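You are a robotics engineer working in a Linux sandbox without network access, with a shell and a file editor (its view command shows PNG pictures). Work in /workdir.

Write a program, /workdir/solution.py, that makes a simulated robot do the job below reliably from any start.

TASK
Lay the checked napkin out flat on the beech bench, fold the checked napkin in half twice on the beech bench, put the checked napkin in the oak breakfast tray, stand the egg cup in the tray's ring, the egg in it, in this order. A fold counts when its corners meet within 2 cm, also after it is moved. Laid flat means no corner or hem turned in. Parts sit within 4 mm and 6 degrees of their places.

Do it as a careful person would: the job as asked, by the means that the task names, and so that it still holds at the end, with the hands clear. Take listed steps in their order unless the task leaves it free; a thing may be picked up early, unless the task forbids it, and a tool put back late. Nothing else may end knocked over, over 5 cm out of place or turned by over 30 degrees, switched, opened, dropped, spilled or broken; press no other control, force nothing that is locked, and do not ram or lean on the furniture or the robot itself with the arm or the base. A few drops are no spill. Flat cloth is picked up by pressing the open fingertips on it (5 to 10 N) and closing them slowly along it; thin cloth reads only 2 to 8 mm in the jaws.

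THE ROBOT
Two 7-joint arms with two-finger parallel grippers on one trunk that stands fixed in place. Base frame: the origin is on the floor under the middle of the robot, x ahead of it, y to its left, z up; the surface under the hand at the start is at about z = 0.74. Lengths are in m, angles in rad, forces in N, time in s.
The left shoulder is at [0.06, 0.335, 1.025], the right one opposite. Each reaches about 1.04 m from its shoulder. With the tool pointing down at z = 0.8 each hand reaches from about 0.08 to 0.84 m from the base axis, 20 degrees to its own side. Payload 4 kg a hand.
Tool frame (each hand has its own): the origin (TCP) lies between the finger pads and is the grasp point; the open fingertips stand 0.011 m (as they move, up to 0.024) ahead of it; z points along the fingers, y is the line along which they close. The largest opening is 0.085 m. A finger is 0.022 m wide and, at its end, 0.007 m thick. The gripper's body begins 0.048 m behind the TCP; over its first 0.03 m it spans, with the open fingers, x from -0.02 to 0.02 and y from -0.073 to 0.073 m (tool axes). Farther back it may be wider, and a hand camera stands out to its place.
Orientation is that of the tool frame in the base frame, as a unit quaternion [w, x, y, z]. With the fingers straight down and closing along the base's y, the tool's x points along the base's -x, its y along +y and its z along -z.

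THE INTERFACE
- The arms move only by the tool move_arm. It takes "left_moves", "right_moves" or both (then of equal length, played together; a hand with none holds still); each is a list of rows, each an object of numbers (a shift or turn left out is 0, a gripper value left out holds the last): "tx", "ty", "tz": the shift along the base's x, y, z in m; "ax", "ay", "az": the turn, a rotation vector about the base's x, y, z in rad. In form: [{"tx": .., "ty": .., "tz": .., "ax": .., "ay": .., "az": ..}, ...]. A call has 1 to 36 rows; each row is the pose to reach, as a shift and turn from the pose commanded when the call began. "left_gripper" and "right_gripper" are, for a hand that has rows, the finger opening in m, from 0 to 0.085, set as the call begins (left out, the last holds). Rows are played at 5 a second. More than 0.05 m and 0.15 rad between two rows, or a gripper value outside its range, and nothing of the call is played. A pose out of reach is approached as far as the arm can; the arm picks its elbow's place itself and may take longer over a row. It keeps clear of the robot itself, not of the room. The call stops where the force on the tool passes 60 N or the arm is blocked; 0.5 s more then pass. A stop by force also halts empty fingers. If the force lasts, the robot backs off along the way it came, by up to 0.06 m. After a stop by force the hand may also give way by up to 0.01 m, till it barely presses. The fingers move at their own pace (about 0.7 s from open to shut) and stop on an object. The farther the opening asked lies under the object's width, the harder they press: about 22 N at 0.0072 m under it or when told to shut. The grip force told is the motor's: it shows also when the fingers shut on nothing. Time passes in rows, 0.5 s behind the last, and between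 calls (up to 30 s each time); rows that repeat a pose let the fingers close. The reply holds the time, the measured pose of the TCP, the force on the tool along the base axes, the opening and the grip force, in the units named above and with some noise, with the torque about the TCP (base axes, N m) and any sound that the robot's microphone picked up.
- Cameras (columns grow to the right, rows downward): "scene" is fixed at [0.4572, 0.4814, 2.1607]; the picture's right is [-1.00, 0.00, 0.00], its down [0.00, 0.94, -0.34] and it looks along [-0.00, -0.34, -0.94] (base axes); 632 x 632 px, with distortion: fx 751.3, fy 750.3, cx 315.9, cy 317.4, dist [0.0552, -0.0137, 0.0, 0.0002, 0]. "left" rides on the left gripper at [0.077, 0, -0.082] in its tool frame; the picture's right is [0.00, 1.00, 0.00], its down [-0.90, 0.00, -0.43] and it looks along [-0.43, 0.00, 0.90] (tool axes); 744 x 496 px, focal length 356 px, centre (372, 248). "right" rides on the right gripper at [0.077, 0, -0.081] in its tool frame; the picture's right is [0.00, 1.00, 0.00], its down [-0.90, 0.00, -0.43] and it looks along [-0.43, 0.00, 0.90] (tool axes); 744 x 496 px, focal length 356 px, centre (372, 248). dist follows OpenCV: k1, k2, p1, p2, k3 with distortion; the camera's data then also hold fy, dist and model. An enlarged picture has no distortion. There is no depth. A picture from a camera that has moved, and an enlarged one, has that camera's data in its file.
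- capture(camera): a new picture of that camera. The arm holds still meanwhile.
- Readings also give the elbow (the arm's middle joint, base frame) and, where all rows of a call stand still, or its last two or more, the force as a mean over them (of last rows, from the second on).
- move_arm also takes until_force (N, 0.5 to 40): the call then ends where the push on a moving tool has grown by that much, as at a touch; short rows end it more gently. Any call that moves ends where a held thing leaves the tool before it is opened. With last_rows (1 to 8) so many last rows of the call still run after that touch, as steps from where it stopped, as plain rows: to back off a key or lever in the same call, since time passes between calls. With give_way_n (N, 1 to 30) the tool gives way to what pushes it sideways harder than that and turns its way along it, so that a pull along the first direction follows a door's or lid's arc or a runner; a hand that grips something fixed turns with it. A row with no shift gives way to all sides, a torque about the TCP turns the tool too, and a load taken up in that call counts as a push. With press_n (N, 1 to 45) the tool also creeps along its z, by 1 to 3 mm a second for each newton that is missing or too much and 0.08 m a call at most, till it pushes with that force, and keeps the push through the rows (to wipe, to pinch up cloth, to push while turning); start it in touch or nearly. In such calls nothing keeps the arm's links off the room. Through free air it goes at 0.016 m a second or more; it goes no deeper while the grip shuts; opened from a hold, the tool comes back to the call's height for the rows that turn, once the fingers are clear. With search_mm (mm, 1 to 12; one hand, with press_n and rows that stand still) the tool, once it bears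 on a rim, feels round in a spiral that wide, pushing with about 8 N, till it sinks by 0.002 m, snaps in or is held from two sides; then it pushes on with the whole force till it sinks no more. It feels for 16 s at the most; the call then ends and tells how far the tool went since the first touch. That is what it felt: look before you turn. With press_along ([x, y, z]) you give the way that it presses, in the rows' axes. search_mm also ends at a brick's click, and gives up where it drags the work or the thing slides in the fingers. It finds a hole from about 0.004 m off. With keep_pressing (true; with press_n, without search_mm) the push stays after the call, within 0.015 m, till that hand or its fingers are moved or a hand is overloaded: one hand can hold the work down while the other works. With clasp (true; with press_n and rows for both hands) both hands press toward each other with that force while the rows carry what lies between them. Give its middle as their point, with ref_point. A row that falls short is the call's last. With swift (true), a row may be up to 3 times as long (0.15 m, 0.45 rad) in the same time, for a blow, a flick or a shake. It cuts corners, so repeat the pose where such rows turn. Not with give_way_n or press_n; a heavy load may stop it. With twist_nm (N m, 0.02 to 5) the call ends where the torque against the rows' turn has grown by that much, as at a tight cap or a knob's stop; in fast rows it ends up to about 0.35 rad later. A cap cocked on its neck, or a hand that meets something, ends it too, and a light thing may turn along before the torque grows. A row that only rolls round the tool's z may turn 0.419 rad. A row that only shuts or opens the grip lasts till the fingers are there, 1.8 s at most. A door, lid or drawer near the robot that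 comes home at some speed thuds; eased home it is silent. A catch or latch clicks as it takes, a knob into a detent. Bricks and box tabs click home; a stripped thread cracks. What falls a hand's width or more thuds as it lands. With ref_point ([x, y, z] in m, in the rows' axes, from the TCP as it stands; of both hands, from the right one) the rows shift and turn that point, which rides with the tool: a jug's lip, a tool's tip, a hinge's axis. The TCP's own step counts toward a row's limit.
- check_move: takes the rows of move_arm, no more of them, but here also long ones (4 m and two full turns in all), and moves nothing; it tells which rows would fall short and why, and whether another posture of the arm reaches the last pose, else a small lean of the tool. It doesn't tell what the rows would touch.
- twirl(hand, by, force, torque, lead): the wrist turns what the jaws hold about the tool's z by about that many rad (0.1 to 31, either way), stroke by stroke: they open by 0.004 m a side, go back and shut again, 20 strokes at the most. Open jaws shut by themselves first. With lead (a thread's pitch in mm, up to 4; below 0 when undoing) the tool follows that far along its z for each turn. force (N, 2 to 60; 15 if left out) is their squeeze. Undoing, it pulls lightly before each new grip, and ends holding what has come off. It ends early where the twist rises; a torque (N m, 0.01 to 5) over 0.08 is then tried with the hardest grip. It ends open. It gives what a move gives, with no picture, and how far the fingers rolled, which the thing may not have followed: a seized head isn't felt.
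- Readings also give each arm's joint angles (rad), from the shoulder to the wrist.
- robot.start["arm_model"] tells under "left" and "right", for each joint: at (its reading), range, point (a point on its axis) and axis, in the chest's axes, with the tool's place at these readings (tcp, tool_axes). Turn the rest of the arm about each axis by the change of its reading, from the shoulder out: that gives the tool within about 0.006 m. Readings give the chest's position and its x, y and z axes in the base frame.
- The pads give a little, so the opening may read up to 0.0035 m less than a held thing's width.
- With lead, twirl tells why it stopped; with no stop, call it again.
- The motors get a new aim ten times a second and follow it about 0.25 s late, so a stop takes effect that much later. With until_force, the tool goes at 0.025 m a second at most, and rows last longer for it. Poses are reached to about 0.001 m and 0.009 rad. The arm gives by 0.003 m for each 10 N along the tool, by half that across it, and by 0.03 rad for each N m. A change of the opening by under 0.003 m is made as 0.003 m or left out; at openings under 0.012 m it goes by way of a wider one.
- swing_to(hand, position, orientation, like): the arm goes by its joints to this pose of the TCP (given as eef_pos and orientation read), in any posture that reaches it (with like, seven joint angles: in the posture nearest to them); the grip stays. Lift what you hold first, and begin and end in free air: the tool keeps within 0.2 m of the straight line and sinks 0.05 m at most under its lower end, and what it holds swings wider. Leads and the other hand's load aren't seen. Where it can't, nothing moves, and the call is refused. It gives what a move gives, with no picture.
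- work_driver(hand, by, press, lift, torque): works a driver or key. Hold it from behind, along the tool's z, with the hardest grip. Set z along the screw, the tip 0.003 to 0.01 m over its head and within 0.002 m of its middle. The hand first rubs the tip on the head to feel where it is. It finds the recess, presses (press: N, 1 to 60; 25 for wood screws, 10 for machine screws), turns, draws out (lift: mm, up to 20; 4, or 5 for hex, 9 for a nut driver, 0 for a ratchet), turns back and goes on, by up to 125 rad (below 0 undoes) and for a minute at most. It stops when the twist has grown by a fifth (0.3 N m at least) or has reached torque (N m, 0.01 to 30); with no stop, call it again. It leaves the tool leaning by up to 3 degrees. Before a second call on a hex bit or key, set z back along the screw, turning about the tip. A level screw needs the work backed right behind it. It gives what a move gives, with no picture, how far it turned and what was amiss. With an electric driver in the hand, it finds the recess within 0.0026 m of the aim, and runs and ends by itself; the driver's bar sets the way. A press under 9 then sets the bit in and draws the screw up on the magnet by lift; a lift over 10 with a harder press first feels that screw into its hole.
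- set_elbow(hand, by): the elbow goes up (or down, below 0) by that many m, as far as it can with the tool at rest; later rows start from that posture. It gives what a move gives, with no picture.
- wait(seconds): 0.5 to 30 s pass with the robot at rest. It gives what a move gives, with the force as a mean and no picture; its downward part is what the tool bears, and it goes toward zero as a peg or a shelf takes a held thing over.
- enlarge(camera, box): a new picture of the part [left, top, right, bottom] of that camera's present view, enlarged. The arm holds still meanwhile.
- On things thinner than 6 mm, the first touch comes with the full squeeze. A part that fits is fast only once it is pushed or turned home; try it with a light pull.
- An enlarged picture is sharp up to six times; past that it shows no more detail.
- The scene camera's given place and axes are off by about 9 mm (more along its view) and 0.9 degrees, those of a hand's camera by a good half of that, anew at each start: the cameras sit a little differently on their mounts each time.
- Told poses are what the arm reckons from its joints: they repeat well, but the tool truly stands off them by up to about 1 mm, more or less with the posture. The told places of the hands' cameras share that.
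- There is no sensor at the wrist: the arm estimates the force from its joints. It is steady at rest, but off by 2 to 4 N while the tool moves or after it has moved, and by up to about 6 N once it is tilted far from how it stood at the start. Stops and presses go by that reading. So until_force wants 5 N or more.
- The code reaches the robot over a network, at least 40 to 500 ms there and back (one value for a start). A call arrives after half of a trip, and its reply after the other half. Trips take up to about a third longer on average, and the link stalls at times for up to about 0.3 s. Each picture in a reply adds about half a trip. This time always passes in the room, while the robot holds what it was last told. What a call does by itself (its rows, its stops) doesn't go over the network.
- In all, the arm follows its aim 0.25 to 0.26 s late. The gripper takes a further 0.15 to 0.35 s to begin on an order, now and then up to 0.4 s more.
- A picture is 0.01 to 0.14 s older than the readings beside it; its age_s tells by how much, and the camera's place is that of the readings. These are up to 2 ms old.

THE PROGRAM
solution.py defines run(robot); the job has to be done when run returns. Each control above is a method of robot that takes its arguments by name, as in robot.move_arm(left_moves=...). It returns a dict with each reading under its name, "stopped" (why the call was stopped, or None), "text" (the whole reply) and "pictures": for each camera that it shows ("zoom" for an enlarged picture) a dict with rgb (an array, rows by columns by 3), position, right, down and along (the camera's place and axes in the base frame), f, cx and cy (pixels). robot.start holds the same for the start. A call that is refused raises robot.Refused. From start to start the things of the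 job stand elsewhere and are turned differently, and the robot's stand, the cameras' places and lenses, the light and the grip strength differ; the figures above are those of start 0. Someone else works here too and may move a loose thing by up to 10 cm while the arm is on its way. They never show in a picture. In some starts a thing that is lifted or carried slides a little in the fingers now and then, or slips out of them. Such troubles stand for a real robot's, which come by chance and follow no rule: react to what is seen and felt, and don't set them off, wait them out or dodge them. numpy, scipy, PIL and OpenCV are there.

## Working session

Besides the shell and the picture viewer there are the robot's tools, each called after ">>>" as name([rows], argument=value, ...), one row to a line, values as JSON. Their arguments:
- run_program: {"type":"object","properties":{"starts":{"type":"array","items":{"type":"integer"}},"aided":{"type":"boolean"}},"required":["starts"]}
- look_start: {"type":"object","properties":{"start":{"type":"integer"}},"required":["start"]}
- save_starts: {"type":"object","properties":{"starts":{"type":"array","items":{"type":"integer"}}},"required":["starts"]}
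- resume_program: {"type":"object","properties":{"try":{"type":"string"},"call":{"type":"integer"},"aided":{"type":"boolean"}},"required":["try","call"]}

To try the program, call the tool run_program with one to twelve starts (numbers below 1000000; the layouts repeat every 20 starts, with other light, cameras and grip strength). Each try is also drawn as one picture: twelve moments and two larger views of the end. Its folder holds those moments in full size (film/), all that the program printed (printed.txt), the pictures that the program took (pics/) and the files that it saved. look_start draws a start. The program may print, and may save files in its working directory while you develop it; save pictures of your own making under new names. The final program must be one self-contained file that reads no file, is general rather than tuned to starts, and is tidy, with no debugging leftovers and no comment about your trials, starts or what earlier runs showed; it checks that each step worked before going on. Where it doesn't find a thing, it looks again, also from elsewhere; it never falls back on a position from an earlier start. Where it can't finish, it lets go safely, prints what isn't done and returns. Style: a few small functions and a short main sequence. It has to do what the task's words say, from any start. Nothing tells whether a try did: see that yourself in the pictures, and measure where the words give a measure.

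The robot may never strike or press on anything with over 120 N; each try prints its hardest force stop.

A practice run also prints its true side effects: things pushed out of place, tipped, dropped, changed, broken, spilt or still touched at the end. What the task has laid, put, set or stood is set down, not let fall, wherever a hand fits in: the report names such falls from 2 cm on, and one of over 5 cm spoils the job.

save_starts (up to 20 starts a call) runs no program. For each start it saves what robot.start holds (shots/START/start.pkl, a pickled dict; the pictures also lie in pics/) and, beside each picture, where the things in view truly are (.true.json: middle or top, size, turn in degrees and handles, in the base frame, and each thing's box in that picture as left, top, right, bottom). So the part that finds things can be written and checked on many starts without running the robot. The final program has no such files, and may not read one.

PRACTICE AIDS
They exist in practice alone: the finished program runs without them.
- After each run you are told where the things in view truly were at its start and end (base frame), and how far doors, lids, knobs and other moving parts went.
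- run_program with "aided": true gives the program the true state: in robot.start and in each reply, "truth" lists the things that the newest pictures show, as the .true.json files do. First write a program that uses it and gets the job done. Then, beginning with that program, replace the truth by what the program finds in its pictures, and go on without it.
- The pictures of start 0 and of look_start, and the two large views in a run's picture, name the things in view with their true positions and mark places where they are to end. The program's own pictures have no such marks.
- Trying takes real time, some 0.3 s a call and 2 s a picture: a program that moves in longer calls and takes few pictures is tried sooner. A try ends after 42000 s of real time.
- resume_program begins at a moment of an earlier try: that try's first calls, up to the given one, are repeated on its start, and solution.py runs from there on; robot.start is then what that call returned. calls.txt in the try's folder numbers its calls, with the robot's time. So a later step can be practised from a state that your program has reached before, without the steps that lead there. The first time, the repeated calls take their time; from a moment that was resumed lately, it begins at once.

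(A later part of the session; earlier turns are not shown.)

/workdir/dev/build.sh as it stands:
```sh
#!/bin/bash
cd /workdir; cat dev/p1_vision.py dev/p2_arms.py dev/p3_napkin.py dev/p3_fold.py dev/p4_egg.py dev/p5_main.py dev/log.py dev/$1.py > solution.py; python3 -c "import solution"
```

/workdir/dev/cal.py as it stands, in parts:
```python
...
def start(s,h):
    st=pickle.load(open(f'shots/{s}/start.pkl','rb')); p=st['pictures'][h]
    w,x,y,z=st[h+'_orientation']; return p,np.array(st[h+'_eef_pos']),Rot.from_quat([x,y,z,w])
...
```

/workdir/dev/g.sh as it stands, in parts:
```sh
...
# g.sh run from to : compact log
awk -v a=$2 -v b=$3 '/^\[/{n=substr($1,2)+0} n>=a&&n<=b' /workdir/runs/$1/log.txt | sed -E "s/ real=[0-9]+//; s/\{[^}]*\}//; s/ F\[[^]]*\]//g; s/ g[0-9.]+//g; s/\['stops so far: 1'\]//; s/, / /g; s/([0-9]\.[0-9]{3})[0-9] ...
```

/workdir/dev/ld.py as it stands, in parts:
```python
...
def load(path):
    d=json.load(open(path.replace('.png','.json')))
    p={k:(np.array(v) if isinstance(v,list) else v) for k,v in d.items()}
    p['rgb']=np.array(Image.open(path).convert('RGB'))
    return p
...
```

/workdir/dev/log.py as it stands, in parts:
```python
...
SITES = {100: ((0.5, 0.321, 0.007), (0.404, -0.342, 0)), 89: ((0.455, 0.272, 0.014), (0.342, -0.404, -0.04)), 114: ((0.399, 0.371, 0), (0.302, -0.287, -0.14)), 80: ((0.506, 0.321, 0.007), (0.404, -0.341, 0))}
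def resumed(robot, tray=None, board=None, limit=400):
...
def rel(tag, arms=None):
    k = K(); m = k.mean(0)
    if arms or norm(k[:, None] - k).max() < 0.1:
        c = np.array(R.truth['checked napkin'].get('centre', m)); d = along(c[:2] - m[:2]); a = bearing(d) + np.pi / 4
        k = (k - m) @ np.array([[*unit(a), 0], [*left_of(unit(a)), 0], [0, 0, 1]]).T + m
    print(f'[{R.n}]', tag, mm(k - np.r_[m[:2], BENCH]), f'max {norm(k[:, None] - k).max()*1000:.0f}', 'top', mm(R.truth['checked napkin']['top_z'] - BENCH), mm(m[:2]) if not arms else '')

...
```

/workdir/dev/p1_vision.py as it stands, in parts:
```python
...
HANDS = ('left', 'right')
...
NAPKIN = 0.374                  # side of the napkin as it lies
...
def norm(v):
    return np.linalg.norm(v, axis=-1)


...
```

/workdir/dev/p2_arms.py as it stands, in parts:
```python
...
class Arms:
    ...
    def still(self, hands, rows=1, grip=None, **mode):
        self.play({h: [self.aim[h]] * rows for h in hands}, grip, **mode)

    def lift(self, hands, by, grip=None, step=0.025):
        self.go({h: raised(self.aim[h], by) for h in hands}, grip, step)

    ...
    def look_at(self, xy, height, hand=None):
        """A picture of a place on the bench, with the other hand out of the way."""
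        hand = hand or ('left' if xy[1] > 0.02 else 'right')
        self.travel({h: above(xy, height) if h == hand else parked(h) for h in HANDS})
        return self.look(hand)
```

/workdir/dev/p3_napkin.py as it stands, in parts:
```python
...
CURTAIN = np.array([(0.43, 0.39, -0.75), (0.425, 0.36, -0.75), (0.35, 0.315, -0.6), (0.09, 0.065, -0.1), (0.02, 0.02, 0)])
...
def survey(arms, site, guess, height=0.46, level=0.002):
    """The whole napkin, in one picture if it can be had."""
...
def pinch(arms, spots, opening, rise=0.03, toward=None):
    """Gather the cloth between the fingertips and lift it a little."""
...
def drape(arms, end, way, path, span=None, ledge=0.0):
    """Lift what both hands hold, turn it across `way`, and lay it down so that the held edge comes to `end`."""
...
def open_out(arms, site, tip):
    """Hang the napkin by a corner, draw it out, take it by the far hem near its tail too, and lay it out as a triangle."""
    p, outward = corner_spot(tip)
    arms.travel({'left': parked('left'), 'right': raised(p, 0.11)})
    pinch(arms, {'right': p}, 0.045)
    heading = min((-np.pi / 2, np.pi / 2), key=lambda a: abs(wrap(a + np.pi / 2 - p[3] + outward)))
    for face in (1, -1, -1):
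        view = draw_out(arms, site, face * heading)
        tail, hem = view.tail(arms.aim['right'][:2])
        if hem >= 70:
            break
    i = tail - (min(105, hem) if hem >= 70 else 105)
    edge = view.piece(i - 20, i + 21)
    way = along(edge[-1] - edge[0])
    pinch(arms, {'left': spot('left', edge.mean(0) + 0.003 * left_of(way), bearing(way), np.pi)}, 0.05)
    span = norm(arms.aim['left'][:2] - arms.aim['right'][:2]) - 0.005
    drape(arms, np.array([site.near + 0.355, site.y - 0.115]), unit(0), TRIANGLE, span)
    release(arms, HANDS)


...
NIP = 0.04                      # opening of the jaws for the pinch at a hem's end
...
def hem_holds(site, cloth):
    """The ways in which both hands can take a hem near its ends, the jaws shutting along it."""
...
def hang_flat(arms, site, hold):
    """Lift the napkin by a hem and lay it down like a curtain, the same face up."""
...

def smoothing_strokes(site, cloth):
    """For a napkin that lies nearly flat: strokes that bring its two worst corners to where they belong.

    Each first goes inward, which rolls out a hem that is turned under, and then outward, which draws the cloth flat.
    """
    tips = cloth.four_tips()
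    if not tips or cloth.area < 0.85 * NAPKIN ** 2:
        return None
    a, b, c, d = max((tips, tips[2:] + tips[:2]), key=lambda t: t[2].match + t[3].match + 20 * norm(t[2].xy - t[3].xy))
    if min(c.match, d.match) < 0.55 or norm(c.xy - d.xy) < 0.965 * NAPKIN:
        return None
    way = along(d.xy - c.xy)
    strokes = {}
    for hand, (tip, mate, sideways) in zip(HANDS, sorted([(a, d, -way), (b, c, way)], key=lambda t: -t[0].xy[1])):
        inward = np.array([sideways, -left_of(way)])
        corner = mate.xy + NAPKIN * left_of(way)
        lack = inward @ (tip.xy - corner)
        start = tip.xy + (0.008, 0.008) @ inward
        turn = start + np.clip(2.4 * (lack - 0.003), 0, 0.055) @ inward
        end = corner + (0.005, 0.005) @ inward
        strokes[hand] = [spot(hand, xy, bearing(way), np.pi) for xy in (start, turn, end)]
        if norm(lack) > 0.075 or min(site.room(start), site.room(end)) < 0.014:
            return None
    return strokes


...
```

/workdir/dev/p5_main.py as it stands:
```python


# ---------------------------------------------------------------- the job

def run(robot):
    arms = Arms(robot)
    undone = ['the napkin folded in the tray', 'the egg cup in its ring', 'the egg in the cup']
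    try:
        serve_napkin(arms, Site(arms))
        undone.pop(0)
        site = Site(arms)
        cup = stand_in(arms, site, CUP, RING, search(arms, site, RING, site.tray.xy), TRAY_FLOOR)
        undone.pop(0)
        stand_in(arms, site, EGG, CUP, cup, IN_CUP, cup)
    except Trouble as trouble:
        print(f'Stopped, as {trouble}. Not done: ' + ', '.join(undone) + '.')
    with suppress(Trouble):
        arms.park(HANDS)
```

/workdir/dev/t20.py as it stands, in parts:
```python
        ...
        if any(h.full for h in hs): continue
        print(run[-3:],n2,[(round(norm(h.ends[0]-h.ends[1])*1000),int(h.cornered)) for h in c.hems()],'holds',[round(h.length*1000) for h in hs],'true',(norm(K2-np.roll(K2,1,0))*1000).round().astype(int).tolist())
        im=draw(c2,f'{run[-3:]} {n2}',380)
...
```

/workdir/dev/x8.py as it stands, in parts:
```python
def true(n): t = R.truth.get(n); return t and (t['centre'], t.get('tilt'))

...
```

View /tmp/a.png

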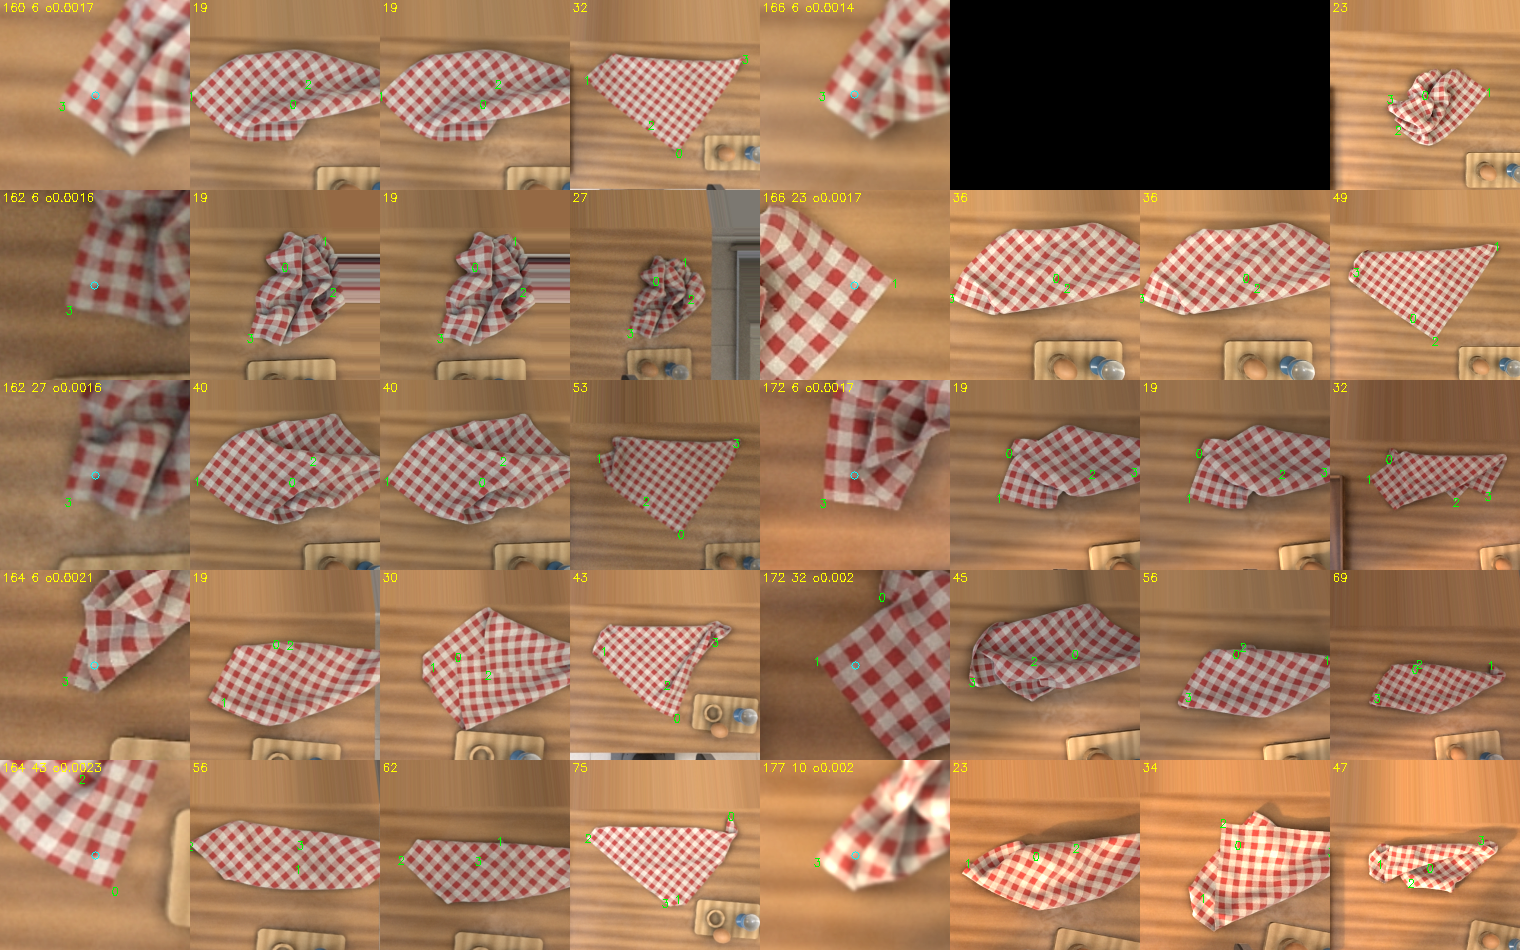

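```bash
cd /workdir; sed -i 's/int(h.cornered)/int(bool(h.mate))/' dev/t20.py; python3 dev/t20.py 222_start162 222_start164 222_start166 219_start140 219_start142 219_start144 219_start146
```

```text
162 53 [(354, 1), (313, 0), (354, 1)] holds [354, 313, 354] true [339, 354, 203, 341]
164 43 [(338, 1), (338, 1)] holds [338, 338] true [268, 314, 227, 203]
164 75 [(357, 0)] holds [357] true [345, 311, 343, 317]
140 43 [(305, 0), (348, 0)] holds [348] true [339, 334, 183, 352]
140 79 [(335, 1), (315, 0), (335, 1)] holds [315] true [363, 317, 340, 265]
140 110 [(261, 0), (355, 1), (355, 1)] holds [355, 355] true [345, 250, 344, 325]
144 42 [] holds [] true [376, 249, 352, 301]
144 78 [(296, 0), (306, 1), (344, 0)] holds [296, 306] true [357, 306, 335, 211]
144 104 [(355, 1), (320, 1), (355, 1)] holds [355, 320, 355] true [344, 304, 353, 218]
144 191 [(344, 0), (348, 0)] holds [344, 348] true [336, 339, 336, 212]
144 217 [(357, 0)] holds [357] true [325, 325, 351, 278]
144 338 [(340, 1), (323, 0), (340, 1)] holds [340, 323, 340] true [331, 302, 112, 349]
146 78 [(328, 1), (328, 1)] holds [328, 328] true [286, 209, 272, 109]
146 114 [(317, 0), (332, 0)] holds [317, 332] true [333, 139, 329, 335]
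146 166 [(336, 0), (341, 0)] holds [336, 341] true [199, 343, 322, 324]
146 228 [(339, 0)] holds [339] true [221, 340, 282, 340]
```

View /tmp/a.png

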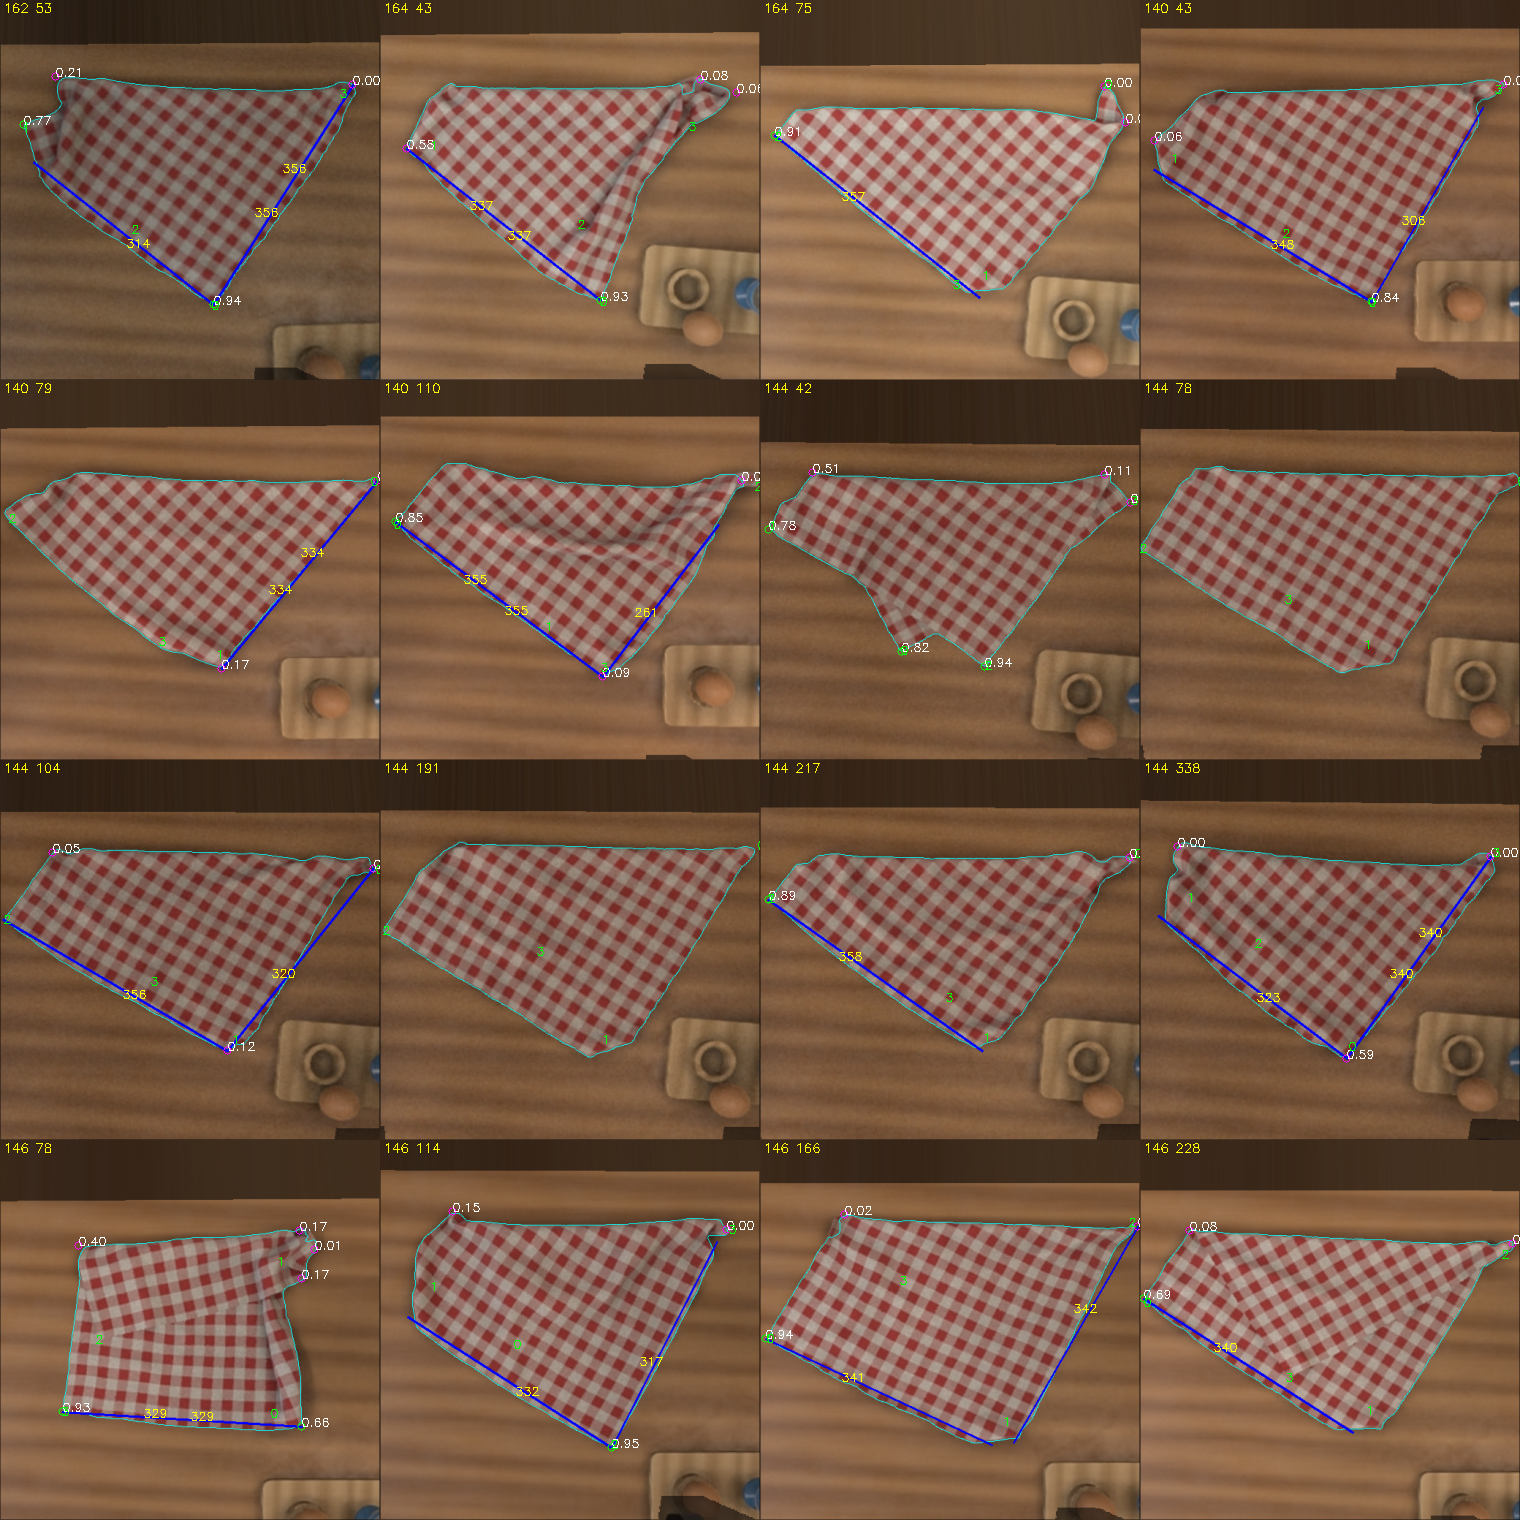

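```bash
cd /workdir; for s in 140 142 144 146; do echo "== $s"; cut -c1-200 runs/219_start$s/printed.txt; done
```

```text
== 140
[7] t=22 seen 0.28    corner
[43] t=127 seen 0.61    corner
[79] t=234 seen 0.55    corner
[110] t=328 seen 0.55    hem
[126] t=364 seen 0.97 m0.22 [369 364 353 371] h0.85 | 0.96 [358 352 350 350] 0.751    smooth
[133] t=381 seen 1.00 m0.27 [363 370 364 375] h0.91 | 0.99 [353 357 360 354] 0.75    hem
[149] t=416 seen 0.99 m0.04 [351 372 359 375] h0.33 | 0.97 [344 358 354 355] 0.749 [156] t=439 seen 0.99 m0.11 [345 378 361 375] h0.19 | 0.98 [343 357 357 352] 0.749 [172] t=474 seen 0.85 m0.10 [355 3
[179] t=491 seen 0.86 m0.08 [356 325 376 321] h-0.16    smooth
[188] t=511 seen 0.89 m0.02 [428 326 375 318] h-0.33 | 0.86 [362 298 357 276] 0.759   [192] ['spread', 'smooth', 'go']  ['right hand out of reach, approached as far as the arm can: row 15 (row 15: joi
  [192] MOVED oak breakfast tray [0.505, 0.32, 0.751] [0.521, 0.325, 0.751] 0
   smooth
[197] t=531 seen 0.88 m0.05 [421 322 376 317] h-0.03    hem
[213] t=566 seen 0.98 m0.19 [361 361 364 367] h0.28 | 0.96 [344 349 357 359] 0.754    hem
[229] t=602 seen 0.96 m0.63 [368 361 376 357] h0.84 | 0.94 [356 344 362 354] 0.755    smooth
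[236] t=619 seen 0.99 m0.57 [370 369 369 368] h0.88 | 0.98 [350 357 360 363] 0.751 [243] t=636 seen 0.99 m0.90 [369 378 377 368] h0.90 | 0.99 [365 356 360 369] 0.757 [259] t=670 seen 0.87 m0.09 [362 3
[266] t=687 seen 0.87 | 0.86 [361 277 352 266] 0.757    corner
[298] t=774 seen 0.38    corner
[334] t=884 seen 0.43    corner
END time limit
== 142
[6] t=12 seen 0.26    corner
[42] t=115 seen 0.46    corner
[78] t=215 seen 0.30    corner
spreading the napkin: a pinch took no cloth
[116] t=312 seen 0.43    corner
[152] t=415 seen 0.66    hem
[168] t=449 seen 0.90 m0.03 [371 364 354 326] h-0.87 | 0.89 [313 331 363 366] 0.771    smooth
[175] t=467 seen 0.95 m0.69 [368 370 372 341] h-0.98 | 0.94 [317 357 372 361] 0.758    smooth
[182] t=483 seen 0.98 m0.72 [375 373 372 354] h-0.99 | 0.96 [342 359 373 371] 0.756    hem
[198] t=517 seen 0.99 m0.77 [374 371 370 373] h0.76 | 0.98 [367 370 373 372] 0.748 extent [185 296] 1.01
[218] t=558 FOLD1 [4, 14]
jut 19
  [222] ['clamp_end', 'travel', 'go']  ['left hand out of reach, approached as far as the arm can: row 12 (row 12: joint 1, 6 at its end (1 is at the shoulder); short by 0.018 m and 0.035 rad)']
  [223] ['fold_again', 'clamp_end', 'go']  ['left hand out of reach, approached as far as the arm can: row 2 (row 2: joint 1, 6 at its end (1 is at the shoulder); short by 0.008 m and 0.017 rad)']
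folding the napkin: a hand fell short of its place
[233] t=583 seen 0.51    corner
[269] t=682 seen 0.51    hem
[285] t=715 seen 0.86 m0.07 [371 343 354 338] h-0.76 | 0.86 [356 332 344 293] 0.767    hem
[301] t=748 seen 0.88 m0.02 [365 353 362 345] h-0.86 | 0.87 [352 341 353 319] 0.763    hem
[317] t=783 seen 0.89 | 0.88 [340 307 318 335] 0.763    corner
[353] t=887 seen 0.77    hem
END time limit
== 144
[6] t=11 seen 0.21    corner
[42] t=116 seen 0.52    corner
[78] t=214 seen 0.63    corner
[104] t=278 seen 0.59   [111] ['pinch', 'lift', 'go'] stopped in row 3 (right hand): the held thing left the tool; the comma []
   hem
spreading the napkin: stopped in row 3 (right hand): the held thing left the tool; the commanded pose is now the measured one
[119] t=305 seen 0.59    corner
[155] t=412 seen 0.38    corner
[191] t=515 seen 0.65    corner
[217] t=579 seen 0.55    hem
[235] t=615 seen 0.95 m0.17 [369 339 369 366] h0.13 | 0.92 [359 337 366 360] 0.755    smooth
[244] t=634 seen 0.99 m0.83 [366 364 369 374] h0.91 | 0.98 [366 363 363 371] 0.751 match 0.72
extent [186 297] 1.0
[264] t=668 FOLD1 [7, 9]
jut 16
pred 3
lap 18
[280] t=701 seen 0.25 extent [190 192] 0.97
[294] t=721 seen 0.25 extent [190 191] 0.97
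folding the napkin: the second fold is not true
[302] t=733 seen 0.27    corner
[338] t=842 seen 0.56    corner
END time limit
== 146
[6] t=12 seen 0.26    corner
[42] t=115 seen 0.37    corner
[78] t=216 seen 0.56    corner
[114] t=319 seen 0.63    hem
[130] t=352 seen 0.79    corner
[166] t=448 seen 0.71    corner
[192] t=510 seen 0.40    corner
[228] t=614 seen 0.60   [235] ['pinch', 'lift', 'go'] stopped in row 3 (right hand): the held thing left the tool; the comma []
   hem
spreading the napkin: stopped in row 3 (right hand): the held thing left the tool; the commanded pose is now the measured one
[243] t=643 seen 0.59    corner
[279] t=744 seen 0.61    hem
[295] t=779 seen 0.96 m0.51 [372 368 369 341] h-0.09 | 0.93 [366 355 330 370] 0.753    smooth
[302] t=797 seen 0.98 m0.87 [373 372 372 358] h-0.95 | 0.97 [370 360 343 369] 0.754    smooth
[309] t=813 seen 0.97 m0.69 [364 372 373 357] h-0.99 | 0.97 [371 362 342 369] 0.753    hem
[325] t=852 seen 0.98 m0.66 [355 374 369 372] h-0.42 | 0.97 [369 355 342 372] 0.753    smooth
[332] t=868 seen 0.99 m0.75 [363 375 368 377] h-0.85 | 0.98 [367 362 345 372] 0.753   [337] MOVED oak breakfast tray [0.405, 0.42, 0.751] [0.405, 0.423, 0.751] 0
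[341] t=890 seen 0.89 m0.32 [324 374 360 350] h-0.97 | 0.87 [356 326 300 373] 0.774    iron
[345] t=895 seen 0.89 m0.31 [325 374 360 349] h-0.96 | 0.87 [356 326 300 373] 0.774    hem
END time limit
```

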